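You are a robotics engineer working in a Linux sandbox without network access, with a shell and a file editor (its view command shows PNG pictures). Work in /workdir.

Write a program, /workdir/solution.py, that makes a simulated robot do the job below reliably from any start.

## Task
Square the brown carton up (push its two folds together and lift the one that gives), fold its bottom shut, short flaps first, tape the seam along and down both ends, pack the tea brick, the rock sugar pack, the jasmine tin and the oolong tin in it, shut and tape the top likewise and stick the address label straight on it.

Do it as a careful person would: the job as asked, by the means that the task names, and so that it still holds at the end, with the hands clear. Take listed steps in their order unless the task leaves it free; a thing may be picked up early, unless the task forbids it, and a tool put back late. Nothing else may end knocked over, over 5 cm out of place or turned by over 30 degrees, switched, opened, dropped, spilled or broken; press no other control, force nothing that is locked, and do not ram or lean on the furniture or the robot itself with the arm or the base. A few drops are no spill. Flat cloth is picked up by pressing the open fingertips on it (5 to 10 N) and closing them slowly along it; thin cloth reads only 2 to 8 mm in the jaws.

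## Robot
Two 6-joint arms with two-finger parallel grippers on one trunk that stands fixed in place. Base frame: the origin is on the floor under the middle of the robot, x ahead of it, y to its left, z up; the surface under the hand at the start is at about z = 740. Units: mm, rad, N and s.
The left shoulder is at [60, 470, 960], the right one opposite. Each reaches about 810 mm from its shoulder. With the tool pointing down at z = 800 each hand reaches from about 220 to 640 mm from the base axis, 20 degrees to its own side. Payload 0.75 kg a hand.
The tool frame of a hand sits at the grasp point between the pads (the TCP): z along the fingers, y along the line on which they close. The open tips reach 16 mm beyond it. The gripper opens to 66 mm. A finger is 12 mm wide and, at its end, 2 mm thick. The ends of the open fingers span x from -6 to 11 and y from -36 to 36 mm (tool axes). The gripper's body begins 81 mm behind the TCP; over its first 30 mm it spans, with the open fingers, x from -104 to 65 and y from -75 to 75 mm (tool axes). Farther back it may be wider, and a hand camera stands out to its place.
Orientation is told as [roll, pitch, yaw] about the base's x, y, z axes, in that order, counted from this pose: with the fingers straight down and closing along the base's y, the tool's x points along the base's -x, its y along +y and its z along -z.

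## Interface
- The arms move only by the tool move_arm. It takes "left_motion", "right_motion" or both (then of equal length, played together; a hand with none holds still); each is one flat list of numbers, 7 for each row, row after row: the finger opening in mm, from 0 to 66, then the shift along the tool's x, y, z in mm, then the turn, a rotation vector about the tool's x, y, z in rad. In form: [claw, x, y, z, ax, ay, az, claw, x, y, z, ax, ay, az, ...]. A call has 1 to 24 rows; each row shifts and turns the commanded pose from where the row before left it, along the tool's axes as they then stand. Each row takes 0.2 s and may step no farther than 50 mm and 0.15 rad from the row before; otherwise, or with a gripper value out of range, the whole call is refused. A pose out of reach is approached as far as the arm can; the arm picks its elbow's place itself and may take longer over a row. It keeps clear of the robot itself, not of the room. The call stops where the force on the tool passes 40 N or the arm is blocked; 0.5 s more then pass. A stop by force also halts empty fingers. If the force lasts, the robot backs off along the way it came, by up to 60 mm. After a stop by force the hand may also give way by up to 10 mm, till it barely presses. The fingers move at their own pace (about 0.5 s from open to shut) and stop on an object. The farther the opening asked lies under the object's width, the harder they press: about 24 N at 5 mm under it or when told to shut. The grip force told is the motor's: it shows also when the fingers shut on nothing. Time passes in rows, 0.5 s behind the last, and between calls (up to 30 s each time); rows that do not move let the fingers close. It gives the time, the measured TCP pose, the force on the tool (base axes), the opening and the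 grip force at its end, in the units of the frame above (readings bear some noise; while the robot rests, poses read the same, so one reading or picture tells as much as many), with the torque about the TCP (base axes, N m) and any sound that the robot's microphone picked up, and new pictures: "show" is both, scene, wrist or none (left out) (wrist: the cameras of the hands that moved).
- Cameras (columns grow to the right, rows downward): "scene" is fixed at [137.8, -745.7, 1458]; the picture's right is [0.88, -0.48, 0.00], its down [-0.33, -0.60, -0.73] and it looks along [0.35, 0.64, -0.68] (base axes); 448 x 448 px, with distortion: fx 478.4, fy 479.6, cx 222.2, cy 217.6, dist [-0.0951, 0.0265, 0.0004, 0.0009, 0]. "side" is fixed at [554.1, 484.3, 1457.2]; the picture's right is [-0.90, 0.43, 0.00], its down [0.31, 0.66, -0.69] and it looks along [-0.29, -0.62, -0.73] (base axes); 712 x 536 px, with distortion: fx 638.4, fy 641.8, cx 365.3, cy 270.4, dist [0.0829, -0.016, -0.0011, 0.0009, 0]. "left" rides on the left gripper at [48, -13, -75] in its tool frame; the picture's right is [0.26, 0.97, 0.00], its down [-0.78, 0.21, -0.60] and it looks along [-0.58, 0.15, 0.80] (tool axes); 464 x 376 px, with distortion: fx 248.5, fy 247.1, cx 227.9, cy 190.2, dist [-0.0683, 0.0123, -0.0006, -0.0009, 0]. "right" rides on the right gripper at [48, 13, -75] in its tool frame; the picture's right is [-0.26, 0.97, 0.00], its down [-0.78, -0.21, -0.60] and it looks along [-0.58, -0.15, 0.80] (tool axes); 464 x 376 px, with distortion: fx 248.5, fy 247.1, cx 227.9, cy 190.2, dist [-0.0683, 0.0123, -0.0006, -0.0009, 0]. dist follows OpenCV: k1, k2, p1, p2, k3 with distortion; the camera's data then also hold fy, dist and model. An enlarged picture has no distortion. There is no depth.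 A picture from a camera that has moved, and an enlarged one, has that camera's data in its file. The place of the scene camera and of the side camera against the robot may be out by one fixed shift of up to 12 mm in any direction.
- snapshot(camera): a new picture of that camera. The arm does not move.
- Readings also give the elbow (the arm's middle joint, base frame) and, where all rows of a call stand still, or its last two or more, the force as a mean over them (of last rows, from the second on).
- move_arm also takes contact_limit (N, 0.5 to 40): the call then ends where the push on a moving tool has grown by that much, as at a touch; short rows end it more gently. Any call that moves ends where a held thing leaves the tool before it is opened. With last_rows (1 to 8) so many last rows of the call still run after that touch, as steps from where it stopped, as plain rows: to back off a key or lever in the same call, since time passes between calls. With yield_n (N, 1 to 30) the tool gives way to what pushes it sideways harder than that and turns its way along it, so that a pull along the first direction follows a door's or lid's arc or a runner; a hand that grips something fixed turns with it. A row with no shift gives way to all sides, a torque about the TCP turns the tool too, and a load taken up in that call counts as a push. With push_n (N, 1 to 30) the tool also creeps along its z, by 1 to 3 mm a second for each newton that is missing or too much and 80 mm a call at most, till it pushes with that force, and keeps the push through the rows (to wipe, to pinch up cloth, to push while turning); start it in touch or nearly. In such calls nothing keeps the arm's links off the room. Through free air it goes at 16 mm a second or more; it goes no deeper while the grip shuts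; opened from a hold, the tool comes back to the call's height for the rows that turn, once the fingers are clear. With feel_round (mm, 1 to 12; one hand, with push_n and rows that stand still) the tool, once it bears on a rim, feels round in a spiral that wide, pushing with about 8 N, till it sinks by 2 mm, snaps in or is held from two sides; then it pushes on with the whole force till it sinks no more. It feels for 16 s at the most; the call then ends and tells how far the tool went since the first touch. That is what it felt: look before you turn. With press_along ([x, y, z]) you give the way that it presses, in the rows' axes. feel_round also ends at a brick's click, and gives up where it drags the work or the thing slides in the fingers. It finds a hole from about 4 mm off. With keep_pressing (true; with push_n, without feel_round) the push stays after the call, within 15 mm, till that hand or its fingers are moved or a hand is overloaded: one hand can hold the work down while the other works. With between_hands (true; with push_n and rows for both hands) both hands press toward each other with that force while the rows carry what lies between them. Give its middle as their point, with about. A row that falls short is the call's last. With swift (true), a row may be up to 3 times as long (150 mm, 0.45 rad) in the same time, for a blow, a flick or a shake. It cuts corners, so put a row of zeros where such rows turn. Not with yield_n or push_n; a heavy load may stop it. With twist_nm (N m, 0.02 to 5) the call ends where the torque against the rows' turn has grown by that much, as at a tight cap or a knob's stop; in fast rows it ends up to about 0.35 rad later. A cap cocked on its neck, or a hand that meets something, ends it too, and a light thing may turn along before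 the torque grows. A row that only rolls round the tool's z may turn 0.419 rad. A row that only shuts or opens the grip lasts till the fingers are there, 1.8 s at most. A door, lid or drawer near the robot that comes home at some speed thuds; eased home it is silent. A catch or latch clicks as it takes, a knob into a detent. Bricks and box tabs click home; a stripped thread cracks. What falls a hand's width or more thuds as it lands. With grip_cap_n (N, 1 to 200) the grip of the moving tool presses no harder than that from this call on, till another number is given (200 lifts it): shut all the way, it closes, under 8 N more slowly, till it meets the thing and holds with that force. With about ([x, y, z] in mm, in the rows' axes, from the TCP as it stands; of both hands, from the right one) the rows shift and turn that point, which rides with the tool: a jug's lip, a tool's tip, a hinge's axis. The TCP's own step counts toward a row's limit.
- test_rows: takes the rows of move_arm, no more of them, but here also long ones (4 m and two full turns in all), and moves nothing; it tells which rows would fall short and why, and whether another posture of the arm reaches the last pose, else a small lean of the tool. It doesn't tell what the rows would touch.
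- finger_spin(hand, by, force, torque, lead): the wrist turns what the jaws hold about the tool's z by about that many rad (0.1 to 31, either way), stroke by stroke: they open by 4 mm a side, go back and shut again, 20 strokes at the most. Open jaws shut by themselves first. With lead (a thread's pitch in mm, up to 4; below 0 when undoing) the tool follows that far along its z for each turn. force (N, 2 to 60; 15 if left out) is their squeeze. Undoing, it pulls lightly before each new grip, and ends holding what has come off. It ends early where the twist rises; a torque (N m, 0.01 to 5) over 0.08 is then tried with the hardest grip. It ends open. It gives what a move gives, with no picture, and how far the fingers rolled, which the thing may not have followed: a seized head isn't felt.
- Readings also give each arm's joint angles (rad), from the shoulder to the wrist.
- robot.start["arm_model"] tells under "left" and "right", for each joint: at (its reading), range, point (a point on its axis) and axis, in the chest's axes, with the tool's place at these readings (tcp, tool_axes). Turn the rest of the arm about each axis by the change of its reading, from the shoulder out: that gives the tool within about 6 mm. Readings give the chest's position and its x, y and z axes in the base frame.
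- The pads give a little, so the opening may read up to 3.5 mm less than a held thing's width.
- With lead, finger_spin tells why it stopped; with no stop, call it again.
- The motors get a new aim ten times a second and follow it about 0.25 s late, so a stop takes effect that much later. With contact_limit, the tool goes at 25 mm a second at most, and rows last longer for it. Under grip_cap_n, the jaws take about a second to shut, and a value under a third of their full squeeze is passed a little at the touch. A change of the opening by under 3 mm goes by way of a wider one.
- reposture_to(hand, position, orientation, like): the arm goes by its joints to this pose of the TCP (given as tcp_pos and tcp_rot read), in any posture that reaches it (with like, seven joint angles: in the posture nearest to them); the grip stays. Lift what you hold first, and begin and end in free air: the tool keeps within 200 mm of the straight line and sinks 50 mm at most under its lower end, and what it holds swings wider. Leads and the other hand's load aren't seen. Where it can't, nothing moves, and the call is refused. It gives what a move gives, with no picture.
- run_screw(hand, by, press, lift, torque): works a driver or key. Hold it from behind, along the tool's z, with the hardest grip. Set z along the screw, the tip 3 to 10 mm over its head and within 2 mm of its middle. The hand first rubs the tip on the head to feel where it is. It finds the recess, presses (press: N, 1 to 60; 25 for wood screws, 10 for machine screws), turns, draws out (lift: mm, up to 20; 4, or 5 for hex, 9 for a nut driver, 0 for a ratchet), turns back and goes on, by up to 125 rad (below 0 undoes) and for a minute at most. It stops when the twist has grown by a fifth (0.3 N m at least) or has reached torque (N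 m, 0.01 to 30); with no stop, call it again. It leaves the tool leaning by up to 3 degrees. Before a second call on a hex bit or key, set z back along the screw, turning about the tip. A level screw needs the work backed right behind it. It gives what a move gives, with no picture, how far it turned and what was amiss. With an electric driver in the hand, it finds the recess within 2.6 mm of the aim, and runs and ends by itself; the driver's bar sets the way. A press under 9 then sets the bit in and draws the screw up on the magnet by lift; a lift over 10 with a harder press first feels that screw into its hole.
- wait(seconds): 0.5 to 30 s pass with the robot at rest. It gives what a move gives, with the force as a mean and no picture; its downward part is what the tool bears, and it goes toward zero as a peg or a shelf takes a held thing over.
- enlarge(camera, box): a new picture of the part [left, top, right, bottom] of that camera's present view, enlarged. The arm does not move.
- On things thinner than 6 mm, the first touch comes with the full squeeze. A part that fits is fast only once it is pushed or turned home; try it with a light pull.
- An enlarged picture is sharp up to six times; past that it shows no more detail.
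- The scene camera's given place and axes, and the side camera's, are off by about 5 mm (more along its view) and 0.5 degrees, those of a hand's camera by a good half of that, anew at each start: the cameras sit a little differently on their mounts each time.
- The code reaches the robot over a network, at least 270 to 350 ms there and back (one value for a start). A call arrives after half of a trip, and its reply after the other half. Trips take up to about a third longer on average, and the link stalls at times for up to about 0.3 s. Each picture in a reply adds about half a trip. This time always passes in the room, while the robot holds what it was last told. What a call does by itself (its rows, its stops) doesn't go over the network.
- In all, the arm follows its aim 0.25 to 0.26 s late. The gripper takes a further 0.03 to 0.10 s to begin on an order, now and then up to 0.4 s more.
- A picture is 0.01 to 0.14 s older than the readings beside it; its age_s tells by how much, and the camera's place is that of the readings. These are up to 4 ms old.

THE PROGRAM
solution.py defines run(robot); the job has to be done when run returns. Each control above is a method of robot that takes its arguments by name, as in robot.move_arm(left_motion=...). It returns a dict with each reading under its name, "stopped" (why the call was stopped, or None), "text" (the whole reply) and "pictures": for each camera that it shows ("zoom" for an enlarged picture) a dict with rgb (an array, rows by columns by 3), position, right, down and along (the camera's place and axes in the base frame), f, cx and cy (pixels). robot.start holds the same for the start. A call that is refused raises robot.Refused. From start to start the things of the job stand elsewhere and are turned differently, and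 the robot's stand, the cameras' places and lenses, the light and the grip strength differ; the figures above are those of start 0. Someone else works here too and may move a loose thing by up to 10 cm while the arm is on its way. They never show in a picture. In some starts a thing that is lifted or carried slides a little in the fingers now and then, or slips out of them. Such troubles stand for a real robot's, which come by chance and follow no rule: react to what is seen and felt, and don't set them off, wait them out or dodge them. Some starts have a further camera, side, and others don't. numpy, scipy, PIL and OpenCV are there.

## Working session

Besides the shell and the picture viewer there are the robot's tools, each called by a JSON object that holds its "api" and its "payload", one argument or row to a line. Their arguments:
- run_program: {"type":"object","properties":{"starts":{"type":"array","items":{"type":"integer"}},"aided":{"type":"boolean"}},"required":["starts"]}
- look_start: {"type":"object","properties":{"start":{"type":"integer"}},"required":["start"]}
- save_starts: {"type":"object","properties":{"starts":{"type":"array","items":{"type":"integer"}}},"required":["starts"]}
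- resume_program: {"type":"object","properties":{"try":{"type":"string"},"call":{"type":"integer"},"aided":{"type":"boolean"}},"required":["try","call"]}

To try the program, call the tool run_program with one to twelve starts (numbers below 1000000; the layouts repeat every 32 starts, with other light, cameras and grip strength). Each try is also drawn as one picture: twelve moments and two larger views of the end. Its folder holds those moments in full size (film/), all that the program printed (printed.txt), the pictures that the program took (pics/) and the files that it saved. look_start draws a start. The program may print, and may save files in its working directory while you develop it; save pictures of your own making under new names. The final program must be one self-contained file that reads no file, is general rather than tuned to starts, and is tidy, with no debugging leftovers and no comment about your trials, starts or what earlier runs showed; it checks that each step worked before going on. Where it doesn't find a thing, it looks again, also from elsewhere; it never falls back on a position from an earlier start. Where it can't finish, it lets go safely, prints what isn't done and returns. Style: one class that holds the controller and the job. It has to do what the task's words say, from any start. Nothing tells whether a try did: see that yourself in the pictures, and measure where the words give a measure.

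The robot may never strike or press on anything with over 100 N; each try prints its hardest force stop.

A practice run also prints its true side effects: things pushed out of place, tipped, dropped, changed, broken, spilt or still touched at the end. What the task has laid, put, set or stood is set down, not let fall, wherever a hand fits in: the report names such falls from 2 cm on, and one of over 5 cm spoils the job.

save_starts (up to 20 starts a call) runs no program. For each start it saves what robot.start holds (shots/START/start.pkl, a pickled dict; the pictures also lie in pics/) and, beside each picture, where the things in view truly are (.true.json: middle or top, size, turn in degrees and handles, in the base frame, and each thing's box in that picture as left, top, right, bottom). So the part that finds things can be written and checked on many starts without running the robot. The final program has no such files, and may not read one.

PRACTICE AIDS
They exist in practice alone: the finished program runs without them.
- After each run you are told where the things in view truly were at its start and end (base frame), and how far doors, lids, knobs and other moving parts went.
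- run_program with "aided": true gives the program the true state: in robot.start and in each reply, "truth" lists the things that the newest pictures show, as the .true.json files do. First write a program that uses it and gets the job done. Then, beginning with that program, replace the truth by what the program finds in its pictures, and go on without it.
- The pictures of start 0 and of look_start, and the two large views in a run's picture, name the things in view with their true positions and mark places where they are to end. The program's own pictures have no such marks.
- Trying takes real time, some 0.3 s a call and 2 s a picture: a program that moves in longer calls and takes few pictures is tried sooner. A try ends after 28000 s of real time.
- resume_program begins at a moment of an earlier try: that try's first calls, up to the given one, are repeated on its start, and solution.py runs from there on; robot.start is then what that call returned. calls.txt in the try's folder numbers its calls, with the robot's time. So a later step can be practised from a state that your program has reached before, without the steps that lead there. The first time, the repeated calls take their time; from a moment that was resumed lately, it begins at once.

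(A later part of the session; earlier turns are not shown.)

```bash
cd /workdir && cat src/f_tape.py
```

```text
    # ------------------------------------------------------------------------------------------------- the tape gun

    @staticmethod
    def gun_way(place, skew, stand):
        """Places of the gun that stand it up on its nose and lift it, as the fingers can only hold it hanging.

        It begins turned by the skew about the spot where it is gripped.
        """
        yaw, stand = place[2] + skew, np.array([*stand, TABLE])
        nose = placed(GUN_GRIP, place) + turn(Z, yaw) @ (GUN_NOSE - GUN_GRIP)
        ahead = bearing(stand - SHOULDER['right'])
        stops = [(nose + (stand - nose) * t, yaw + wrap(ahead + 30 - yaw) * t, 42 * t) for t in np.linspace(0, 1, 6)]
        stops += [(stand, ahead + 30 + 105 * t, 42 + 46 * sin(90 * t)) for t in np.linspace(0, 1, 8)[1:]]
        stops.append((stand + Z * 130, ahead + 135, 88))
        return [by_tip(point, turn(Z, yaw) @ turn(Y, pitch), GUN_NOSE) for point, yaw, pitch in stops]

    def see_gun_in_hand(self):
        """Measures how the gun sits in the fingers, by its red handle and the rim of its hub."""
        if self.opening('right') < 12:
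            raise Trouble('the tape gun is not in the hand')
        view, (position, axes) = self.snap('right')[0], self.pose('right')
        hub = drum(130, 26, 37, 52, 53)
        parts = [grid((-55, -10, 14), (71.5, 10, 42)), hub[hub[:, 0] < 120]]

        def seat(values):
            own = rotation(np.radians([0, *values[2:]])) @ ON_GUN
            return by_tip(np.array([values[0], 0, values[1]]), own, GUN_GRIP)

        def shape(values):
            origin, own = seat(values)
            return [position + (origin + part @ own.T) @ axes.T for part in parts]

        guesses = (0, 0, 0), (0, 12, 0), (14, 0, 0), (12, 10, 0), (28, 0, 0), (0, 0, -14), (0, 0, 14)
        fits = [fit([view], shape, (*guess, 0), (10, 8, 10, 4), (9, 4, 2, 1.2), inside='pink', outside=('not pink',))
                for guess in guesses]
        values, agreeing = max(fits, key=lambda result: result[1])
        print(self.robot.calls, 'seat', values, round(agreeing, 2), self.opening('right'), self.reading['right_grasp_force'])  # DEV
        if agreeing > 0.6:
            self.hold('right', 'tape gun', *seat(values))

    def grip_gun(self, above, pose):
        """Comes down on the gun, after a last look at it, and shuts the fingers."""
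        model, place = self.models['tape gun'], self.places['tape gun']
        self.travel('right', self.solve('right', *above, False)[0], model.gap, margin=30)
        self.settle('right')
        seen = place + self.see_again('tape gun', self.snap('right', *self.fixed))
        above, pose = (shifted(own, placed(model.grip, seen) - placed(model.grip, place)) for own in (above, pose))
        self.go('right', backed(pose, 42), step=20)
        self.settle('right')
        self.go('right', pose, step=14)
        self.settle('right')
        if abs(self.grip('right', 0) - model.width) > 6:
            self.grip('right', model.gap)
            self.go('right', above)
            raise Trouble('the tape gun was missed')

    def way_home(self):
        """Poses that draw the fallen gun to its place, or a part of the way. One on edge is then laid over flat."""
        model, place = self.models['tape gun'], self.places['tape gun']
        goals = [self.homes['tape gun']]
        if model.on_edge:
            goals = [np.r_[placed(heading(111) * 61, goal)[:2], goal[2] + 21] for goal in [*goals, *GUN_CLEARINGS]]

        def plan(share, goal, over, tilt, roll):
            begin, end, twist = placed(model.grip, place), placed(model.grip, goal), wrap(goal[2] - place[2])
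            way = [(begin + (end - begin) * share * t + Z * 8 * (0 < t < 1),
                    lean(place[2] + twist * share * t * t, tilt, roll)) for t in (0, 0.01, 0.2, 0.4, 0.6, 0.8, 0.99, 1)]
            hinge, (point, axes) = placed(Y * -29, goal), way[-1]
            for angle in np.linspace(0, over * (share == 1), 4)[1:]:
                tipped = turn(heading(goal[2]), angle)
                way.append((hinge + tipped @ (point - hinge), tipped @ axes))
            return [backed(way[0], 70), *way, backed(way[-1], 70), shifted(backed(way[-1], 70), Z * 70)]

        for share in (1, 0.6, 0.3):
            with suppress(Trouble):
                return self.choose('right', partial(plan, share), goals, (64, 52, 40) if model.on_edge else [0], (12, 26),
                                   (180, 0), enough=8, least=-2, flipped=False, gap=model.gap, ignore=('tape gun',))
        raise Trouble('the tape gun is out of reach')

    def move_fallen_gun(self):
        model, place, way = self.models['tape gun'], self.places['tape gun'], self.way_home()
        print('   fetch', place, model.on_edge, self.left_room[:2])  # DEV
        self.grip_gun(*way[:2])
        self.go('right', *((*pose, Z * 2) for pose in way[2:8]), (*way[8], Z * 0), *way[9:-2], step=14)
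        self.grip('right', model.gap)
        self.go('right', *way[-2:], step=12)
        yaw = wrap(place[2] + bearing(way[8][1][:, 1]) - bearing(way[1][1][:, 1]))
        self.note('tape gun', np.r_[(way[8][0] - turn(Z, yaw) @ model.grip)[:2], yaw])

    def fetch_gun(self):
        """Sees to it that the gun lies flat in its place, and tells where."""
        for _ in range(6):
            place = self.see('tape gun')
            if not self.models['tape gun'].on_edge and not apart(place, self.homes['tape gun'], 35, 25):
                self.fallen.discard('tape gun')
                return place
            self.fallen.add('tape gun')
            self.move_fallen_gun()
        raise Trouble('the tape gun cannot be brought back')

    def take_gun(self):
        """Picks up the tape gun and lets it hang from the level right hand."""
        place, right = self.fetch_gun(), self.arms['right']

        def plan(skew, stand):
            way = [(origin + axes @ GUN_GRIP, axes @ ON_GUN) for origin, axes in self.gun_way(place, skew, stand)]
            return [shifted(way[0], Z * 70)] + way

        way = self.choose('right', plan, range(0, 28, 3), GUN_STANDS, enough=8, least=-4, flipped=False,
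                          gap=GUN_FLAT.gap, ignore=('tape gun', 'table'))
        self.grip_gun(*way[:2])
        self.hold('right', 'tape gun', *by_tip(np.zeros(3), ON_GUN, GUN_GRIP))
        self.see_gun_in_hand()
        right.load.weight /= 2
        self.go('right', *way[2:-1], step=18)
        right.load.weight *= 2
        self.go('right', way[-1], self.pose_at('right', self.crossing('right', False)), step=25)
        self.cross_wrist('right')

    def hang_gun(self):
        """Brings the hanging gun from wherever it is to beside the carton's near end, above the flaps."""
        self.see_gun_in_hand()
        here, ready = self.aim('right'), self.rolling((-180, 70, 192, 0))
        way = [(np.maximum(here[0], (-np.inf, -np.inf, ready[0][2])), here[1]), ready[:2]]
        self.go('right', *((point, frame(heading(bearing(axes[:, 2])) + Z * 0.08, axes[:, 0]), Z * 0)
                           for point, axes in way), step=25)

    def lay_gun_down(self):
        """Lays the gun down in its place, by the way that it was picked up."""
        place, right = self.homes['tape gun'], self.arms['right']

        def plan(skew, stand):
            way = [self.carrying('right', *stop) for stop in self.gun_way(place, skew, stand)]
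            return way[::-1] + [backed(way[0], 75)]

        if right.goal[4] < 0:
            self.hang_gun()
            self.go('right', self.pose_at('right', self.crossing('right', True)), step=25)
            self.cross_wrist('right')
        self.see_gun_in_hand()
        way = self.choose('right', plan, range(0, 25, 3), GUN_STANDS, enough=8, least=-8, ignore=('table',))
        if self.aim('right')[0][2] > way[2][0][2]:
            self.go('right', way[0], shifted(way[1], Z * 15), step=25)
            self.settle('right', within=3)
        first = np.argmin([np.linalg.norm(pose[0] - self.aim('right')[0]) for pose in way[:-1]])
        right.load.weight = GUN_FLAT.weight / 2
        self.go('right', *way[first:-1], step=18)
        right.load = EMPTY
        self.go('right', way[-2])
        self.grip('right', GUN_FLAT.gap)
        self.go('right', way[-1], step=20)
        self.note('tape gun', place)
        self.fallen.add('tape gun')

    def put_gun_back(self):
        if self.arms['right'].load.name:
            self.lay_gun_down()
        self.fetch_gun()

    # ------------------------------------------------------------------------------------------------------- taping

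    def top_height(self):
        return self.middle_height() + HINGE_LONG + BOARD

    def press_flaps(self):
        """Holds both long flaps down with the open left fingers."""
        poses = [self.on_carton((70, 0, self.top_height() + up), self.from_left(), force)
                 for up, force in ((80, Z * 0), (45, Z * 0), (20, Z * -5), (0, Z * -13), (0, (-3, 0, -16)))]
        self.travel('left', poses[0][:2], 52)
        self.settle('left', within=3)
        self.go('left', *poses[1:], step=9)
        self.note_carton(self.places['carton'], flaps=SHUT)

    def press_far_flap(self):
        """Takes the left hand off the seam, to hold the carton down beside the gun's way."""
        def plan(along, swing, tilt):
            return [self.on_carton((along, -60, self.top_height() + up), lean(180 - swing, tilt, -90), Z * -down)
                    for up, down in ((35, 0), (0, 17))]

        here = self.aim('left')
        self.go('left', (*shifted(here, Z * 12), Z * 0), backed(shifted(here, Z * 30), 60), step=15)
        with self.keeping_out((60, -36, 0), (320, 40, self.top_height() + 130)):
            way = self.choose('left', plan, (55, 70, 85, 97), (40, 33, 26), (60, 52, 68), enough=14, gap=0,
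                              ignore=('carton', 'right'))
        print('   far flap', self.left_room[:2])  # DEV
        self.travel('left', way[0][:2], 0, margin=20)
        self.settle('left', within=3)
        self.go('left', way[1], step=9)

    def rolling(self, stop, force=(0, 0, 0)):
        """The pose that has the gun at a stop and exerts that force with its roller.

        A stop tells how far the roller is along the seam and above the top, the gun's angle, and how far it dips.
        """
        (along, up, angle, dip), load = stop, self.arms['right'].load
        return self.on_carton((along, self.lane, self.top_height() + up), turn(X, dip) @ gun_axes(angle) @ load.axes.T,
                              force, load.tip)

    def roller(self):
        """Where the roller is, in the carton's axes from the middle of its top."""
        place = self.places['carton']
        return (self.tip('right') - placed(Z * self.top_height(), place)) @ turn(Z, place[2])

    def roll(self, *poses):
        """Runs the gun through those poses, and tells whether tape was heard to come off the roll."""
        first = len(self.sounds)
        self.go('right', *poses, step=8)
        self.gun_rep(first)  # DEV
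        return 'rip' in ' '.join(self.sounds[first:])

    def lanes(self):
        """Tries the gun's lane, then one to either side of it; it stays on the one where the search is left off."""
        usual = self.lane
        for aside in (0, -10, 10):
            self.lane = usual + aside
            yield
        self.lane = usual

    def meet_wall(self, side, up, angle, dip=0.0):
        """Presses the roller on an end wall, harder each time, until the tape takes. Tells how far along that is."""
        for _ in self.lanes():
            along = END + ROLLER + 14
            self.roll(self.rolling((side * along, up, angle, dip)))
            self.settle('right')
            for push in (4, 5.5, 7.5, 9.5):
                heard = self.roll(self.rolling((side * along, up, angle, dip), X * -side * push))
                along = side * self.roller()[0]
                if heard:
                    return side * along
                if along < END - 4:
                    break
        raise Trouble('the tape does not take on the wall')

    def stick(self, stops, inward, push):
        """Rolls tape on from stop to stop. A piece where none comes off the roll is rolled again, harder or aside."""
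        lift = np.array([inward[0], inward[2], 0, 0]) * -12
        for begin, end in zip(stops, stops[1:]):
            if not self.roll(*(self.rolling(stop, inward * push) for stop in (begin, end))):
                for _ in self.lanes():
                    if self.roll(self.rolling(end + lift), self.rolling(begin + lift),
                                 *(self.rolling(stop, inward * (push + 2)) for stop in (begin, end))):
                        break
                else:
                    raise Trouble('the tape does not take')

    def tape_near_end(self):
        """Rolls the tape up the near wall and round its edge, where the roller is lifted over the flaps' ends."""
        at, low = self.rolling, 240 if self.carton.sealed else 252
        self.go('right', at((-END - 67, 30, 205, 0)), at((-END - 52, -40, low, 0)), step=20)
        wall = self.meet_wall(-1, -50, low)
        self.stick(np.array([(wall, -50, low, 0), (wall, -10, 254, 0)]), X, 6.5)
        self.roll(*map(at, [(wall - 3, -8, 248, 0), (wall - 2, 12, 222, 0), (6 - END, ROLLER + 5, 197, 0)]))
        self.roll(at((10 - END, ROLLER, 192, 0), (1, 0, -7)))
        self.roll(at((12 - END, ROLLER + 5, 190, 0)), at((25 - END, ROLLER + 4, 187, 0)))

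    def tape_far_end(self):
        """Rolls the tape round the far edge and down the wall, and draws the gun away, which cuts the tape."""
        at, wall = self.rolling, END + ROLLER

        def plan(angle, dip):
            return [at((wall, -14, angle, dip / 4)), at((wall, -50, angle, dip)), at((wall + 18, -50, angle, dip))]

        options = list(product((86, 92, 98, 104), (0, 6, 12, 18)))
        room = self.room('right', [plan(*option) for option in options], ignore=('carton', 'left'))
        angle, dip = options[(np.minimum(room, 12) - np.dot(options, (0.15, 0.1))).argmax()]
        print('   far wall', angle, dip, room.max())  # DEV
        self.roll(at((wall + 3, 9, 150, 0), Z * -3), at((wall + 12, 0, 115, 0)))
        wall = self.meet_wall(1, -14, angle, dip / 4)
        self.stick(np.array([(wall, -14, angle, dip / 4), (wall, -43, angle, dip * 0.8)]), -X, 6.5)
        whole = 'snap' not in ' '.join(self.sounds)
        self.roll(at((wall, -52, angle, dip), X * -6.5))
        self.roll(at((wall + 14, -48, angle + 4, dip)))
        away = (END + 42, -42, 130, dip / 2), (END + 85, -15, 148, 0), (END + 100, 60, 158, 0)
        self.go('right', *map(at, away), step=12)
        return whole

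    def lay_tape(self):
        """Runs the gun up one end, along the seam and down the other end. Tells whether the tape stayed whole."""
        stops = np.linspace((26 - END, ROLLER, 186, 0), (END + 2, ROLLER, 168, 0), 7)
        self.sounds = []
        self.tape_near_end()
        self.stick(stops[:3], -Z, 7)
        self.press_far_flap()
        self.stick(stops[2:], -Z, 7)
        whole = self.tape_far_end()
        self.go('left', (*shifted(self.aim('left'), Z * 20), Z * 0), step=10)
        self.go('right', self.rolling((END + 60, 90, 175, 0)), step=25)
        return whole

    def bare_spots(self):
        """How many spots along the seam and down its two ends show no tape."""
        self.see_carton(states=[SPRUNG])
        place, top = self.places['carton'], self.top_height()
        views = self.snap(*self.cameras)
        for hand, side in (('right', -1), ('left', 1)):
            views.append(self.look_at(hand, placed((side * END, 0, top - 15), place), (220, 290, 360), (40, 50, 60),
                                      azimuths=place[2] + 90 + side * 90 + np.arange(-45, 46, 15), margin=35))
            self.park(hand)
        spots = [((side * END, 0, top - down), X * side) for side in (-1, 1) for down in (10, 30)]
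        spots += [((along, 0, top), Z) for along in range(-100, 101, 20)]
        points, normals = (np.array(values) for values in zip(*spots))
        taped = np.zeros(len(spots), bool)
        for view in views:
            across = placed(points[:, None] + Y * np.array([-10, 10, -45, 45])[:, None], place)
            warmth = sample(view.warmth, project(view, across))
            lane, beside = warmth[:, :2].mean(1), warmth[:, 2:].mean(1)
            sight_line = (view.pose[0] - across[:, 0]) @ turn(Z, place[2])
            facing = (sight_line * normals).sum(1) > 0.25 * np.linalg.norm(sight_line, axis=1)
            taped |= facing & (lane > 1.08) & (lane > beside + 0.22)
        print('   taped', taped.astype(int))  # DEV
        return (~taped).sum()

    def amiss_for_taping(self):
        """Whether the gun has turned in the fingers, or the carton has left its place."""
        return self.arms['right'].load.axes[0, 0] < cos(14) or self.astray(1.3)

    def tape_once(self):
        """One strip from end to end. Tells whether it went on in one piece."""
        right = self.arms['right']
        self.park('left')
        if right.load.name:
            self.see_gun_in_hand()
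            self.see_carton(('left',), [SPRUNG])
            if right.goal[4] > 0 or self.amiss_for_taping():
                self.lay_gun_down()
        if not right.load.name:
            self.line_up()
            self.take_gun()
        self.hang_gun()
        self.see_carton(('left',), [SPRUNG])
        if self.amiss_for_taping():
            raise Trouble('the tape gun or the carton has shifted')
        self.press_flaps()
        return self.lay_tape()

    def tape(self):
        """Tapes the seam, and again where the sound or a look tells that tape is missing."""
        for _ in range(3):
            if not self.attempt(self.tape_once, tries=7):
                print('Once more, as the tape broke off.')
                self.attempt(self.tape_once, tries=5)
            self.attempt(self.put_gun_back, tries=6)
            if not self.attempt(self.bare_spots):
                return
        raise Trouble('the tape does not hold everywhere')
```

```bash
cd /workdir && cat src/h_pack.py src/x_job.py src/y_run.py src/z_dev.py
```

```text
    # ------------------------------------------------------------------------------------------------------ packing

    def gap_around(self, name, places, height):
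        """How far one of the goods in each of those places is from the other things, at that height."""
        model = self.models[name]
        rim = model.parts[0] if model.round else ring(model.length / 2, model.width / 2, 0)
        return self.free_around(swept(rim * (1, 1, 0) + Z * height, np.array(places)), (name,))

    def is_free(self, name, places):
        return (places[:, 0] > self.edge + 45) & (self.gap_around(name, places, 10) > 8)

    def grasp_room(self, hand, name, places, tilt, roll=0):
        """The room for taking a thing up from each of those places, and from all that look alike."""
        model = self.models[name]
        plans = [gripping(model, same, tilt, roll) for place in places for same in alike(model, place)]
        room = self.room(hand, plans, gap=WIDE, ignore=(name, 'table', OTHER[hand])).reshape(len(places), -1)
        return np.minimum(room, self.gap_around(name, places, LABEL_HEIGHT)[:, None] * 2)

    def pick(self, hand, name, tilt, roll=0):
        """Takes up one of the goods, after a last look at it between the open fingers."""
        model, place = self.models[name], self.places[name]
        self.note(name, alike(model, place)[self.grasp_room(hand, name, [place], tilt, roll).argmax()])
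        self.park(OTHER[hand])
        self.travel(hand, gripping(model, self.places[name], tilt, roll)[0], WIDE, margin=30)
        self.settle(hand, within=3)
        place = self.places[name] + self.see_again(name, self.snap(hand))
        way = gripping(model, place, tilt, roll)
        self.go(hand, way[1], step=20)
        self.settle(hand, within=1.5)
        self.go(hand, way[2], step=12)
        self.settle(hand, within=2.5)
        if abs(self.grip(hand, 0) - model.width + 1) > 5:
            self.grip(hand, WIDE)
            self.go(hand, way[0])
            self.fallen.add(name)
            raise Trouble(f'the {name} was missed')
        self.rep('shut', hand); print(self.true_place(name))  # DEV
        position, axes = self.pose(hand)
        self.note(name, place)
        self.hold(hand, name, (placed(np.zeros(3), place) - position) @ axes * [1, 0, 1], axes.T @ turn(Z, place[2]))
        self.go(hand, way[-1], step=20)

    def lower(self, hand, pose):
        """Lowers one of the goods to that pose, or till it rests on something, and lets go of it."""
        arm, width = self.arms[hand], self.models[self.arms[hand].load.name].width
        for up in (32, 22, 12, 0):
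            self.go(hand, shifted(pose, Z * up), step=8)
            if self.pose(hand)[0][2] > self.aim(hand)[0][2] + 8:
                break
            if up == 12:
                self.settle(hand)
        if self.opening(hand) < width - 8:
            raise Trouble(f'the {arm.load.name} is not in the hand')
        arm.load = EMPTY
        self.go(hand, (*self.aim(hand), -Z * 2), step=5)
        self.rep('down', hand)  # DEV
        self.grip(hand, min(width + 9, WIDE))

    def set_down(self, hand, place):
        """Sets the goods that a hand holds on the table."""
        name, pose = self.arms[hand].load.name, self.carrying(hand, placed(np.zeros(3), place), turn(Z, place[2]))
        self.travel(hand, shifted(pose, Z * 65), margin=30)
        self.settle(hand, within=3)
        self.lower(hand, pose)
        self.arms[hand].gap = WIDE
        self.go(hand, (*backed(pose, 20), Z * 0), backed(pose, 70), step=20)
        self.note(name, place)

    def free_hands(self):
        """Puts back whatever a hand still holds."""
        for hand, arm in self.arms.items():
            if arm.load.name == 'tape gun':
                self.lay_gun_down()
            elif arm.load.name:
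                self.set_down(hand, self.places[arm.load.name])

    def slide_goods(self, name):
        """Slides a thing that no hand can take, under two fingertips, to where one can."""
        model, place = self.models[name], self.places[name]
        goals = places_near(place, 80, 0 if model.round else 50, (9, 9, 1 if model.round else 7))
        goals = goals[np.linalg.norm((goals - place)[:, :2], axis=1) > 1]
        goals = goals[np.all([self.is_free(name, place + (goals - place) * t) for t in (0.4, 0.7, 1)], 0)]
        rooms = [self.grasp_room(hand, name, goals, tilt).max(1) for hand, tilt in product(HANDS, (12, 30))]
        merit = np.minimum(np.max(rooms, 0), 22) - np.linalg.norm(goals - place, axis=1) * 0.05

        def plan(hand, goal, swing, tilt):
            ahead = bearing(np.r_[place[:2], 0] - SHOULDER[hand]) + swing
            way = [by_tip(placed(Z * model.height, place + change), lean(ahead + change[2], tilt), TIP_EDGE)
                   for change in np.linspace(0, goal - place, 4)]
            return [shifted(way[0], Z * 35), *way, shifted(way[-1], Z * 35)]

        options = list(product(HANDS, goals[np.argsort(-merit)[:25]], (0, 20, -20, 40, -40), (30, 42, 54)))
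        rooms = [self.room(hand, [plan(*option) for option in options if option[0] == hand], gap=26,
                           ignore=(name, OTHER[hand])) for hand in HANDS]
        best = (np.minimum(rooms, 14) - np.linspace(0, 8, len(options) // 2)).argmax()
        if np.ravel(rooms)[best] < 0:
            raise Trouble(f'there is no room to take the {name}')
        hand, way = options[best][0], plan(*options[best])
        print('   slide', name, np.ravel(rooms)[best], options[best])  # DEV
        self.park(OTHER[hand])
        self.travel(hand, way[0], 26, margin=30)
        self.settle(hand)
        self.go(hand, (*way[1], -Z * 5), (*way[2], unit(way[2][0] - way[1][0]) * 2 - Z * 5), *way[3:5], step=9)
        self.go(hand, (*way[5], Z * 0), step=15)
        self.note(name, options[best][1])

    def carry(self, name, goals):
        """Moves one of the goods to the first of the goals that leaves room, or at least to where it can be taken."""
        plans = []
        for hand, tilt, roll in product(HANDS, (20, 32, 8, 44), (0, 180)):
            taking = min(self.grasp_room(hand, name, [self.places[name]], tilt, roll).max(), 16) - len(plans) * 0.5
            if taking > max([4] + [plan[0] for plan in plans]):
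                room = np.minimum(self.grasp_room(hand, name, goals, tilt, roll), taking)
                k, way = np.unravel_index(room.argmax(), room.shape)
                plans.append((room.max(), hand, tilt, roll, alike(self.models[name], goals[k])[way]))
        room, hand, tilt, roll, goal = max(plans, key=lambda plan: plan[0], default=[0] * 5)
        if room < 4:
            return self.slide_goods(name)
        print('   carry', name, room, hand, tilt, roll, goal)  # DEV
        self.pick(hand, name, tilt, roll)
        self.set_down(hand, goal)

    def set_aside(self, name):
        """Moves one of the goods to the left, as far as a hand can take it."""
        self.free_hands()
        self.see(name)
        spots = grid((300, -60, -90), (540, 270, 60), (9, 12, 1 if self.models[name].round else 6))
        reach = np.linalg.norm(spots[:, :2] - SHOULDER['left'][:2], axis=1)
        self.carry(name, spots[reach.argsort()][(self.is_free(name, spots) & (reach < 660))[reach.argsort()]])

    def gather(self):
        """Fetches the goods that only the right hand can reach, before the carton stands in its way."""
        for name, _ in product(GOODS, range(3)):
            if np.linalg.norm(self.places[name][:2] - SHOULDER['left'][:2]) > 690:
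                self.attempt(self.set_aside, name)

    def bring_near(self, name):
        """A step toward a place where the right hand can take a thing in the way that fits into the carton."""
        spots = grid((260, -80, 0), (500, 100, 165), (13, 10, 1 if self.models[name].round else 12))
        spots = spots[self.is_free(name, spots)]
        room = self.grasp_room('right', name, spots, SLOTS[name][3]).max(1)
        if (room > 14).sum() > 2:
            return self.carry(name, spots[np.argsort(-room)[:min(25, (room > 14).sum())]])
        others = [other for other in GOODS if other in self.obstacles and other != name]
        if not others:
            raise Trouble(f'there is no room to pass the {name} on')
        self.set_aside(min(others, key=lambda other: np.linalg.norm(self.places[other][:2] - (370, -20))))

    def lower_in(self, name):
        """Sets what the right hand holds on the carton's floor; the hand passes between the flaps on a slant."""
        x, y, yaw, _ = SLOTS[name]

        def above(up):
            point = np.array([x, y, 2 * BOARD + 1 + up]) - heading(yaw) * np.clip((up - 85) / 2, 0, 40)
            place = self.places['carton']
            return self.carrying('right', placed(point, place), turn(Z, place[2] + yaw))

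        self.travel('right', above(215), margin=30)
        self.see_carton(('left',))
        if self.astray(1.3):
            raise Trouble('the carton has been moved')
        way = [above(up) for up in (215, 165, 110, 85, 50)]
        for pose in way[1:]:
            self.go('right', pose, step=14)
            self.settle('right')
        self.lower('right', above(0))
        self.tr(); print(self.true_place(name), placed((x, y, 0), self.places['carton']))  # DEV
        self.go('right', (*way[-1], Z * 0), *way[-2::-1], step=14)

    def in_carton(self):
        """The goods whose colour a look from above finds in the carton."""
        self.park('left')
        view = self.look_at('right', placed(Z * 25, self.places['carton']), (320, 370, 420), (0, 8), margin=35)
        pixels = project(view, placed(grid((-100, -70, 30), (100, 70, 30), (41, 29, 1)), self.places['carton']))
        print('   in carton', {name: int(sample(view.masks[name], pixels).sum()) for name in GOODS})  # DEV
        return [name for name in GOODS if sample(view.masks[name], pixels).sum() > 25]

    def pack_one(self, name):
        self.free_hands()
        if self.astray():
            self.line_up()
        if name in self.fallen and name in self.in_carton():
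            return self.obstacles.pop(name, None)
        for _ in range(6):
            if self.grasp_room('right', name, [self.see(name)], SLOTS[name][3]).max() > 6:
                self.pick('right', name, SLOTS[name][3])
                return self.lower_in(name)
            self.bring_near(name)
        raise Trouble(f'the {name} cannot be brought within reach')

    def pack(self):
        self.attempt(self.line_up)
        for name in GOODS:
            self.attempt(self.pack_one, name, tries=6)
        self.attempt(self.in_carton)  # DEV

    # ------------------------------------------------------------------------------------------------------ the job

    def steps(self):
        def tried(step):
            return partial(self.attempt, step)

        return [('finding the things', tried(self.survey)), ('fetching the far goods', self.gather),
                ('squaring the carton up', self.square_up), ('standing it bottom up', tried(self.stand_up)),
                ('shutting the bottom', tried(self.shut)), ('taping the bottom', self.tape),
                ('tipping the carton over', tried(self.tip_over)), ('standing it upright', tried(self.stand_up)),
                ('packing the goods', self.pack), ('shutting the top', tried(self.shut)), ('taping the top', self.tape),
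                ('sticking the label on', self.label), ('clearing the hands away', tried(self.park))]

    def let_go(self):
        """Takes the hands off the work, puts back what they hold and parks them."""
        for step in [partial(self.back_off, hand) for hand in HANDS] + [self.free_hands, self.park]:
            with suppress(Trouble, self.robot.Refused):
                step()

    def do_job(self):
        steps = self.steps()
        for k, (_, step) in enumerate(steps):
            try:
                step()
            except Trouble as trouble:
                print(f'Giving up, as {trouble}. Not done: {", ".join(name for name, _ in steps[k:])}.')
                return self.let_go()
        print('The carton is packed, taped and labelled.')


def run(robot):
    Packer(robot).do_job()


# DEV -------------------------------------------------------------------------------------------------------------
import pickle, glob, time, traceback
np.set_printoptions(precision=1, suppress=True, linewidth=200)


TRUE = {'tape gun': 'red tape gun', 'label': 'address label', **{g: g for g in GOODS}}
WATCH = set(TRUE.values()) | {'brown carton'}
CUR = []


class Proxy:
    def __init__(s, robot):
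        s.robot, s.start, s.Refused, s.calls, s.T, s.new = robot, robot.start, robot.Refused, 0, {}, {}
        s.note(robot.start)

    def note(s, r):
        s.new = {t['name']: t for t in r.get('truth', [])} or s.new
        for k, t in s.new.items():
            o = s.T.get(k)
            if o and 'centre' in t and 'centre' in o and k in WATCH:
                d = np.array(t['centre']) - o['centre']
                if np.linalg.norm(d[:2]) > 25 and abs(d[2]) < 4 and t['centre'][2] < 850 and CUR and not any(a.load.name for a in CUR[0].arms.values()):
                    print('   JUMP', s.calls, k, d, round(t['yaw'] - o['yaw']))
        s.T.update(s.new)

    def __getattr__(s, k):
        def f(**a):
            s.calls += 1
            if time.time() > DEADLINE: raise SystemError('out of real time')
            r = getattr(s.robot, k)(**a)
            s.note(r)
            return r
        return f


class Dev(Packer):
    def save(s, tag):
        d = {k: v for k, v in s.__dict__.items() if k not in ("robot", "reading") and not callable(v)}
        pickle.dump((s.robot.calls, d, {k: v for k, v in s.reading.items() if k != 'pictures'}, s.robot.T), open(f'st_{tag}.pkl', 'wb'))
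        print(f'[{tag} call {s.robot.calls} t {s.reading["clock"]:.0f} cpu {time.process_time():.0f}]')

    def load(s, path):
        s.robot.calls, d, s.reading, T = pickle.load(open(path, 'rb'))
        for a in d['arms'].values():
            if not hasattr(a.load, 'weight'): a.load = EMPTY
        s.__dict__.update(d); s.robot.T = {**T, **s.robot.T}

    def tr(s, tag=''):
        T = s.robot.T; c = T.get('brown carton'); e = ''
        if c and not s.carton.lying:
            P = s.places['carton']; d = np.array(c['centre'][:2]) - P[:2]; yaw = P[2] + wrap(c['yaw'] - P[2], 180)
            n = heading(yaw + 90)[:2]; d = d - n * 81.5 * np.sign(d @ n)
            e = 'off(a,y,yaw) %.0f %.0f %.0f z %.0f tilt %.0f' % (d @ heading(P[2])[:2], d @ heading(P[2] + 90)[:2], yaw - P[2], c['centre'][2], c['tilt'])
        print('   ', tag, e or c and (np.array(c['centre']), c['yaw'], c['tilt']), ' '.join(''.join(w[0] for w in k.split()[2:4]).upper() + '=%.0f' % t['now'] for k, t in sorted(T.items()) if 'now' in t and abs(t['now']) > 1.5 and k.split()[2:4] not in (['back', 'wall'], ['right', 'wall'])))

    def cs(s, tag=''):
        T = s.robot.new; g = lambda n: np.array(T['brown carton' + n]['centre']) if 'brown carton' + n in T else None
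        e = None
        for p, q, k in ((' left wall', ' right wall', 0), (' front wall', ' back wall', 0)):
            if g(p) is not None and g(q) is not None: e = ((g(p) + g(q)) / 2)[:2] - s.places['carton'][:2]
        print(s.robot.calls, tag, 'seen', s.seen[1], 'agree %.2f' % s.seen[2], 'true-seen', e); s.tr('   ')

    def rep(s, tag='', *hands):
        print(s.robot.calls, tag, *[f"{h[0]} F{np.round(s.reading[h + '_force'])} lag{(s.pose(h)[0] - s.aim(h)[0]).round()} g{s.opening(h):.0f}" for h in hands or HANDS], [l[-12:] for l in s.reading['text'].split('\n') if 'heard' in l] or '')


def begin(robot, resume=None):
    if resume is None:
        return Dev(Proxy(robot))
    job = Dev.__new__(Dev); job.robot = Proxy(robot)
    job.load(glob.glob(f'/workdir/runs/{resume[0]:03d}_start{resume[1]}/st_{resume[2]}.pkl')[0])
    return job


def guarded(f):
    def run(robot):
        try:
            f(robot)
        except Exception:
            print(traceback.format_exc()); builtins.print(traceback.format_exc()[-400:])
    return run


def true_gun(s):
    t = s.robot.new.get('red tape gun')
    if not t or s.arms['right'].load.name != 'tape gun': return ''
    o, a = s.carried('right')
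    return 'true-held handle', np.array(t['handles'][0]) - (o + a @ [0, 0, 29]), 'centre', np.array(t['centre']) - (o + a @ [93.5, 17, 29]), 'tilt', t['tilt'], round(np.degrees(np.arccos(a[2, 2])))
Dev.true_gun = true_gun


def gun_rep(s, first=0, tag=''):
    P = s.places['carton']; R = turn(Z, P[2]); f = lambda p: (p - placed(Z * s.top_height(), P)) @ R
    a = s.aim('right'); t = s.robot.new.get('red tape gun'); e = ''
    if t:
        h, c = np.array(t['handles'][0]), np.array(t['centre']); A = s.carried('right')[1]
        u, w = unit(A @ [93.5, 17, 0]), unit(c - h); A = rotation(np.cross(u, w)) @ A; d = A[:, 0] @ R
        roller = f(h + A @ [235, -33.5, 0]); C = s.robot.new.get('brown carton')
        if C:
            yaw = P[2] + wrap(C['yaw'] - P[2], 180); n = heading(yaw + 90); o = np.r_[C['centre'][:2], 0]
            o = o - n * 81.5 * np.sign((o - np.r_[P[:2], 0]) @ n)
            roller = (h + A @ [235, -33.5, 0] - o - Z * (TABLE + s.top_height())) @ turn(Z, yaw)
        e = 'TRUE %s phi %.0f dip %.0f' % (roller.round(), np.degrees(np.arctan2(-d[0], d[2])) % 360, np.degrees(np.arcsin(d[1])))
    print(s.robot.calls, tag, 'aim', f(a[0] + a[1] @ s.arms['right'].load.tip).round(), 'at', f(s.tip('right')).round(), 'F', (s.reading['right_force'] @ R).round(), e, ''.join(w[0] for w in ' '.join(s.sounds[first:]).replace(',', '').split() if w in ('rip', 'snap')).upper(), s.brief())
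Dev.gun_rep = gun_rep


def brief(s):
    c = s.robot.new.get('brown carton')
    if not c: return ''
    P = s.places['carton']; d = np.array(c['centre'][:2]) - P[:2]; yaw = P[2] + wrap(c['yaw'] - P[2], 180)
    n = heading(yaw + 90)[:2]; d = d - n * 81.5 * np.sign(d @ n)
    return 'box %.0f %.0f %.0f' % (d @ heading(P[2])[:2], d @ heading(P[2] + 90)[:2], yaw - P[2])
Dev.brief = brief



def true_place(s, name):
    t = s.robot.new.get(name)
    return t and (np.array(t['centre']), t['yaw'], t['tilt'])
Dev.true_place = true_place


def zoom(j, cam, p, half=45):
    v = j.snap(cam)[0]; c = project(v, p).clip(half, v.size - half - 1)
    j.robot.enlarge(camera=cam, box=[int(c[0]-half), int(c[1]-half), int(c[0]+half), int(c[1]+half)])


def lab(j, tag):
    t = j.robot.new.get('address label'); P = j.places['carton']; R = turn(Z, P[2]); f = lambda p: ((np.array(p) - placed(Z * j.top_height(), P)) @ R).round()
    print(j.robot.calls, tag, t and (f(t['centre']), 'yaw', round(wrap(t['yaw'] - P[2] + 90, 180)), 'tilt', t['tilt'], t['foot_top_z']), 'tip', f(j.tip('left')), 'F', np.round(j.reading['left_force']), j.brief(), j.sounds[-1:] if 'heard' in j.reading['text'] else '')


def quiet(j):
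    j.rep = j.tr = j.cs = j.gun_rep = lambda *a: None


import builtins, sys
LOG = open('log.txt', 'w', buffering=1)
def print(*a, **k):
    builtins.print(*a, file=LOG, **k)
    if a and isinstance(a[0], str) and a[0].startswith(('Once more', 'Giving', '!!', 'Traceback')): builtins.print(CUR[0].robot.calls if CUR else '', ' '.join(map(str, a))[:400])


def spotted(s, name, views, found):
    t = s.robot.T.get(TRUE.get(name)); out = []
    for place, agreeing, model in found:
        e = ''
        if place is not None and t:
            ref = np.array(t['handles'][0] if name == 'tape gun' else t['centre'])
            e = 'err %s yaw %.0f tilt %.0f' % ((place[:2] - ref[:2]).round(), wrap(place[2] - t['yaw'], 90 if name == 'label' else 180), t['tilt'])
        out.append('%s %.2f %s' % (None if place is None else place.round(), agreeing, e))
    print(s.robot.calls, 'spot', name, len(views), ' | '.join(out))
Dev.spotted = spotted


def true_flat(s):
    c = s.robot.T.get('brown carton')
    return np.r_[(np.array(c['centre']) + heading(c['yaw']) * 80)[:2], c['yaw']] if c else np.zeros(3)
Dev.true_flat = true_flat


def job(robot, resume=None, stop=99):
    j = begin(robot, resume); CUR.append(j)
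    first = int(resume[2]) + 1 if resume else 0
    for k, (name, step) in enumerate(j.steps()):
        if k < first: continue
        if k > stop: break
        print(f'==== {k} {name}')
        try:
            step()
        except Trouble as t:
            print(f'!! step {k} {name}: {t}', [f.name for f in traceback.extract_tb(t.__traceback__)][2:])
            j.save('fail'); j.snap(*j.cameras)
            return j
        j.save(str(k))
    builtins.print('done', j.robot.calls, 'calls, cpu %.0f' % time.process_time())
    return j
```

```bash
cd /workdir && sed -n 62,112p src/b_vision.py; cat src/e_shut.py src/g_turn.py src/i_label.py
```

```text
        part, points = drum(0, 0, width / 2, 0, height), drum(0, 0, 19, height * 0.6, height)[::3]
    elif length == height:
        part, points = drum(0, 0, height / 2, -width / 2, width / 2) @ turn(X, 90) + Z * height / 2, points * 0.8
    return thing(parts=[part], boxes=[(low, high)], colour=name, points=points, round=length == width,
                 yaws=[0] if length == width else range(0, 180, 20), tip=np.zeros(3), middle=Z * height / 2, weight=0.8,
                 length=length, width=width, height=height)


def goods_models(name):
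    """One of the goods as it stands, and as it may lie after a fall."""
    a, b, c = GOODS[name]
    return [goods_model(name, *size) for size in dict.fromkeys(((a, b, c), (a, c, b), (b, c, a)))]


def gun_model(origin, axes, boxes, **grasp):
    """The tape gun at rest with its own axes so; their x runs from the middle of its handle to its nose."""
    parts = [drum(130, 26, 54, 5, 53), grid((-60, -10, 15), (70, 10, 43))]
    red = np.vstack([grid((-50, 0, 36), (60, 0, 36), (10, 1, 1)), drum(130, 26, 25, 53, 53)[::7]])
    return thing(parts=[origin + part @ axes.T for part in parts], boxes=boxes, colour='red', points=origin + red @ axes.T,
                 yaws=range(0, 360, 15), outside=('table',), tip=np.array([235.0, -33.5, 29]),
                 middle=np.array([115.0, 10, 26]), weight=4.0, **grasp)


def alike(model, place):
    """The places in which one of the goods looks as it does in this one."""
    return place + Z * np.arange(0, 360, 20 if model.round else 180)[:, None]


def gripping(model, place, tilt, roll=0):
    """Tool poses for one of the goods at that place: coming up to it, on it, and lifting it."""
    pose = placed(Z * min(model.height - 4, 45 + model.height / 4), place), lean(place[2], tilt, roll)
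    return [backed(pose, 70), backed(pose, 38), pose, shifted(pose, Z * 32), shifted(pose, Z * 65)]


def hanging_label(tip):
    """The label as it droops toward -x from fingertips at that point."""
    steps = [(-25 * cos(pitch), 0, -25 * sin(pitch)) for pitch in (17, 30, 36, 37)]
    joints = np.cumsum([tip - np.array(steps[0]) / 2] + steps, 0)
    return [np.vstack([joints[k:k + 2] + Y * side for side in (-35, 35)]) for k in range(4)]


def gun_axes(angle):
    """The hanging tape gun in the carton's axes; its nose points down at 180 and toward -x at 90."""
    return np.column_stack([Z * cos(angle) - X * sin(angle), Z * sin(angle) + X * cos(angle), Y])


def board_face(up, across):
    return [[u * sin(BOARD_LEAN), a, u * cos(BOARD_LEAN)] for u in up for a in across]


# What the things look like, first as they stand and then as they may lie after a fall. The label's x runs from its free

    # ------------------------------------------------------------------------------------------------------ shutting

    def middle_height(self):
        """How far the middle of the standing carton's walls is above the table."""
        return HINGE_LONG + (BOARD / 2 if self.carton.sealed else FLAP)

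    def from_left(self):
        """The left hand's axes at the carton's top, as flat as it can be while its wrist stays bent."""
        return lean(180, 47 if self.carton.sealed else 51)

    def flap_point(self, outward, across, angle, radius, off=5.0):
        """A point off the outer face of the upper flap on that side, when the flap is folded by that angle."""
        reach, hinge = (HALF_LONG, HINGE_SHORT) if outward[0] else (HALF_WIDE, HINGE_LONG)
        return (outward * (reach - radius * sin(angle) + off * cos(angle)) + across
                + Z * (self.middle_height() + hinge + radius * cos(angle) + off * sin(angle)))

    def fold_short_flaps(self):
        """Folds both short flaps in against each other; then the open right fingers take over and hold both."""
        self.note_carton(self.places['carton'] - (0, 0, self.carton.shear / 2), shear=0.0)
        upright, finger = turn(Z, -10) @ turn(X, -5) @ frame(-Z, -Y), np.array([2.5, WIDE / 2, 16])
        left, right = [], []
        for angle, off, push, down in ((0, 28, 0, 0), (0, 5, 0, 0), (25, 4, 2, 2), (50, 4, 2, 4), (75, 3, 1, 5), (100, 2, 0, 5)):
            left.append(self.on_carton(self.flap_point(X, Y * 3, angle * 1.05, 62 - angle / 10, off + 2),
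                                       self.from_left(), (-push, 0, -down)))
            right.append(self.on_carton(self.flap_point(-X, Y * (6 + angle / 8), angle, 62, off), upright, (push, 0, -down), finger))
        self.travel('left', left[0][:2], 0)
        self.travel('right', shifted(right[0], Z * 55), WIDE)
        self.go('right', right[0], step=20)
        self.settle(*HANDS, within=2.5)
        for k in range(1, 6):
            self.move({'left': left[k:k + 1], 'right': right[k:k + 1]}, step=9)
            self.rep('pushed'); self.tr()
        self.settle(*HANDS, within=4)
        self.rep('shorts'); self.tr()
        self.go('right', self.on_carton((0, 19, self.middle_height() + HINGE_SHORT - 11), upright, (0, 0, -7)), step=5)
        self.rep('centre'); self.tr()
        self.go('left', (*shifted(left[-1], Z * 25), Z * 0), backed(shifted(left[-1], Z * 25), 100), step=15)
        self.rep('handed'); self.tr()

    def fold_long_flaps(self):
        """The left hand pinches the far long flap and turns it over the short ones, which frees the right hand to shut
        the near one. Then the open left fingers shut the far flap and hold both down."""
        def pinch(angle, down):
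            point = self.flap_point(-Y, X * 86, angle, 46, 0)
            return self.on_carton(point, turn(X, -angle) @ lean(180, 47), (0, 0, -down), np.zeros(3))

        self.travel('left', backed(pinch(0, 0), 75), 56, margin=15)
        self.settle('left', within=3)
        self.go('left', pinch(0, 0), step=20)
        self.settle('left', within=3)
        self.grip('left', 0)
        self.rep('pinch'); self.tr()
        self.go('left', pinch(16, 2), pinch(32, 4), pinch(46, 6), step=9)
        self.rep('rolled'); self.tr()
        self.go('right', (*shifted(self.aim('right'), Z * 30), Z * 0), shifted(self.aim('right'), Z * 130), step=15)
        self.rep('up'); self.tr()
        right = [self.on_carton(self.flap_point(Y, X * 5, angle, radius, off), lean(-90, 47 if self.carton.sealed else 55), (0, -push, -down))
                 for angle, radius, off, push, down in ((0, 68, 32, 0, 0), (0, 68, 6, 0, 0), (25, 66, 5, 2, 2.5),
                                                        (50, 62, 5, 2, 4.5), (75, 58, 5, 1, 6), (93, 56, 5, 0, 7))]
        self.travel('right', right[0][:2], 0)
        self.settle('right', within=3)
        self.go('right', *right[1:], step=9)
        self.rep('near'); self.tr()
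        self.go('left', pinch(62, 4), step=9)
        self.robot.wait(seconds=10)
        self.go('left', pinch(40, 0), step=9)
        self.grip('left', 24)
        self.go('left', backed(self.aim('left'), 75), step=15)
        self.rep('out'); self.tr()
        outer = np.array([2.5, 26, 16])
        left = [self.on_carton(self.flap_point(-Y, X * 70, angle, radius, off), self.from_left(), (0, push, -down), outer)
                for angle, radius, off, push, down in ((15, 68, 25, 0, 0), (28, 68, 5, 0, 0), (45, 68, 4, 2.5, 2.5),
                                                       (62, 67, 4, 2.5, 4.5), (78, 62, 3, 1, 6), (91, 56, 2, 0, 11))]
        self.arms['left'].gap = 52
        self.go('left', backed(left[0], 70), left[0])
        self.settle('left', within=3)
        for pose in left[1:]:
            self.move({'left': [pose], 'right': [(*right[-1][:2], right[-1][2] - pose[2] * (0.7, 0.7, 0))]}, step=9)
            self.rep('far'); self.tr()
        self.go('right', (*backed(right[-1], 15), Z * 0), backed(right[-1], 90))
        self.rep('held'); self.tr()
        self.robot.wait(seconds=10)
        self.go('left', (*shifted(left[-1], Z * 15), Z * 0), shifted(left[-1], Z * 80), step=15)
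        self.note_carton(self.places['carton'], flaps=SPRUNG)

    def shut(self):
        """Folds the upper flaps in. The long ones spring back halfway, and keep the short ones down."""
        self.line_up()
        self.fold_short_flaps()
        self.fold_long_flaps()
        self.see_carton()
        if min(self.carton.flaps[:2]) < 70 or min(self.carton.flaps[2:]) < 35:
            raise Trouble('the flaps did not stay folded')

    # ------------------------------------------------------------------------------------- moving the whole carton

    def end_ways(self, stops):
        """Poses for a fingertip of each hand at the carton's end walls.

        A stop tells the carton's place, how far off the wall the tip is, where on it (y and z), and its push.
        """
        def way(hand, side, swings, tilts):
            def plan(swing, tilt):
                return [self.on_carton((side * (HALF_LONG + off), y, z), lean(90 + side * 90 + swing, tilt),
                                       X * -side * push, place=place) for place, off, y, z, push in stops]

            return self.choose(hand, plan, swings, tilts, gap=0, ignore=('carton', OTHER[hand]))

        return {'left': way('left', 1, (-10, -20, 0, -30, 10, 22, 34), (60, 66, 54, 72, 48)),
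                'right': way('right', -1, (-25, -32, -39, -18, -48, 0), (64, 70, 58, 52))}

    def follow(self, ways):
        """Brings both hands to the start of their ways, and takes them along these together."""
        for hand, way in ways.items():
            self.travel(hand, way[0][:2], 0, margin=30)
        self.settle(*HANDS, within=3)
        for k in range(1, len(ways['left'])):
            self.move({hand: way[k:k + 1] for hand, way in ways.items()}, step=10)
            self.rep(str(k)); self.tr()  # DEV

    def astray(self, slack=1.0):
        return apart(self.places['carton'], self.homes['carton'], 25 * slack, 9 * slack)

    def slide_carton(self):
        """Slides the standing carton to its work place between two fingertips."""
        start, goal, z = self.places['carton'], self.homes['carton'], self.middle_height() + 10
        stops = [(start, 45, 0, z, 0), (start, 2, 0, z, 0)]
        stops += [(start + way_to(start, goal) * t, 2, 0, z, 7) for t in (0, 0.5, 1)]
        self.follow(self.end_ways(stops + [(goal, 2, 0, z, 0), (goal, 45, 0, z, 0)]))
        self.note_carton(goal)

    def line_up(self, slack=1.0):
        """Looks at the standing carton, and takes it back to its work place if it has strayed from there."""
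        self.see_carton(states=[SPRUNG])
        for _ in range(3):
            if not self.astray(slack):
                return
            if self.carton.sealed or min(self.carton.flaps) > 30:
                self.slide_carton()
            else:
                self.stand_up()
            self.see_carton()

    def tip_over(self):
        """Lifts the carton between two fingertips, off its middle, so that it swings round onto its far wall."""
        self.line_up(2)
        place, near, below = self.places['carton'], 56.0, 25.0
        start, rest = self.middle_height() - below, HALF_WIDE + near
        stops = [(45, near, start, 0), (2, near, start, 0), (2, near, start, 8), (2, near, 200, 8), (2, 45, 168, 8),
                 (2, below, rest, 8), (2, below, rest, 0), (45, below, rest, 0)]
        with self.keeping_out((-92, -170, 0), (92, 190, 340)):
            ways = self.end_ways([(place, *stop) for stop in stops])
        self.follow(ways)
        self.note_carton(place, lying=True, sealed=True, flaps=[0] * 4)

    # ---------------------------------------------------------------------------------------------------- labelling

    def label_ways(self):
        """The left hand's poses that peel the label off by its free end, and those that lay it on the far flap."""
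        place, top = self.places['label'], self.top_height()

        def ways(skew, roll, pitch):
            def axes(pitch):
                return turn(Y, pitch) @ turn(Z, skew) @ frame(X, Y * roll)

            taking = [by_tip(placed((x, 0, LABEL_HEIGHT + z), place), turn(Z, place[2]) @ axes(pitch + more))
                      for x, z, more in ((-38, -2, 0), (-36, 12, 3), (-30, 30, 5), (-25, 55, 5), (-30, 110, 0))]
            laying = [self.on_carton(LABEL_SPOT + (x, 0, top + z), turn(Z, 180) @ axes(17))[:2]
                      for x, z in ((26, 70), (26, 44), (32, 30), (36, 18), (37, 9), (60, 12), (90, 30))]
            return [backed(taking[0], 40)] + taking, laying

        options = list(product((0, -12, 20, -20, 28, -28, -36), (1, -1), (20, 15, 27)))
        takings, layings = zip(*(ways(*option) for option in options))
        room = np.minimum(self.room('left', takings, gap=24, ignore=('label',)),
                          self.room('left', layings, gap=0, ignore=('carton',)))
        best = (np.minimum(room, 20) - np.abs(options) @ (0.1, 0, 0.1)).argmax()
        self.left_room = room[best], options[best]  # DEV
        if room[best] < -8:
            raise Trouble('the left hand has no room to take the label')
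        return takings[best], layings[best]

    def find_label(self, views, parts):
        """By how much a label of that shape is shifted and turned from its spot on the carton's top."""
        def shape(change):
            moved = [part @ turn(Z, change[2]).T + (change[0], change[1], self.top_height()) for part in parts]
            return [placed(part + LABEL_SPOT, self.places['carton']) for part in moved]

        fits = [fit(views, shape, (0, y, yaw), (8, 8, 6), (12, 6, 2.5), inside='white', outside=('coloured', 'table'))
                for y, yaw in product((0, -14, 14), (0, -12, 12))]
        change, agreeing = max(fits, key=lambda result: result[1])
        self.seen = views, change, agreeing, shape(change); print('   label', change, round(agreeing, 2))
        if agreeing < 0.3:
            raise Trouble('the label is not where it should be')
        return change

    def pressing_label(self, along, up=0.0, force=0.0):
        return self.on_carton(LABEL_SPOT + (along - up * 0.6, 0, self.top_height() + up), lean(0, 28), (0, 0, -force), TIP_EDGE)

    def take_label(self):
        """Brings the label over its spot, and returns the poses that lay it down from there."""
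        self.see('label')
        taking, laying = self.label_ways()
        self.travel('left', taking[0], 24)
        self.settle('left')
        self.see_again('label', self.snap('left', *self.fixed))
        self.go('left', taking[1], step=10)
        self.settle('left', within=1.5)
        self.grip('left', 0)
        self.go('left', *taking[2:], step=8)
        self.arms['left'].load = HELD_LABEL
        try:
            self.travel('left', laying[0], margin=30)
        finally:
            self.arms['left'].load = EMPTY
        self.settle('left', within=1.5)
        self.travel('right', self.pressing_label(-25, 130)[:2], WIDE, show='wrist')
        change = self.find_label([self.view('right', self.reading['pictures']['right'])], hanging_label((26, 0, 70))); lab(self, 'over')
        spot, twist = placed(LABEL_SPOT, self.places['carton']), turn(Z, -change[2])
        seen = spot + turn(Z, self.places['carton'][2]) @ (0, change[1], 0)
        return [(spot + twist @ (position - seen), twist @ axes) for position, axes in laying]

    def stick_label(self, laying):
        """Lays the label down from its far end. The right fingers hold it while the left ones come off its glue."""
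        self.go('left', *laying[:2], step=6)
        self.settle('left', within=1.5)
        self.go('left', *laying[2:5], step=5); lab(self, 'laid')
        self.arms['right'].gap = 40
        self.go('right', self.pressing_label(-25, 15))
        self.go('right', self.pressing_label(-25, 0, 7), step=6); lab(self, 'held'); self.rep()
        self.grip('left', 8)
        self.go('left', *laying[5:], step=5); lab(self, 'off')
        self.go('right', self.pressing_label(-25, 12), step=10)
        self.park('left')

    def press_label(self):
        """Presses the label on all over, and checks that it lies straight."""
        self.travel('right', self.pressing_label(-40, 12)[:2], margin=10)
        for gap, alongs in ((46, (-40, -13, 13, 40)), (0, (40, 13, -13, -40))):
            self.grip('right', gap)
            for along in alongs:
                self.go('right', *(self.pressing_label(along, *press) for press in ((10, 0), (0, 8), (0, 8), (10, 0))), step=9)
        self.go('right', self.pressing_label(-40, 60))
        self.see_carton()
        view = self.look_at('right', placed(LABEL_SPOT + Z * self.top_height(), self.places['carton']), (200, 260), (10, 25))
        change = self.find_label([view], [grid((-50, -35, 0), (50, 35, 0.2))]); lab(self, 'end')
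        if abs(change[2]) > 6:
            raise Trouble('the label is not straight')

    def label(self):
        self.attempt(self.line_up)
        self.stick_label(self.attempt(self.take_label))
        self.attempt(self.press_label)
```

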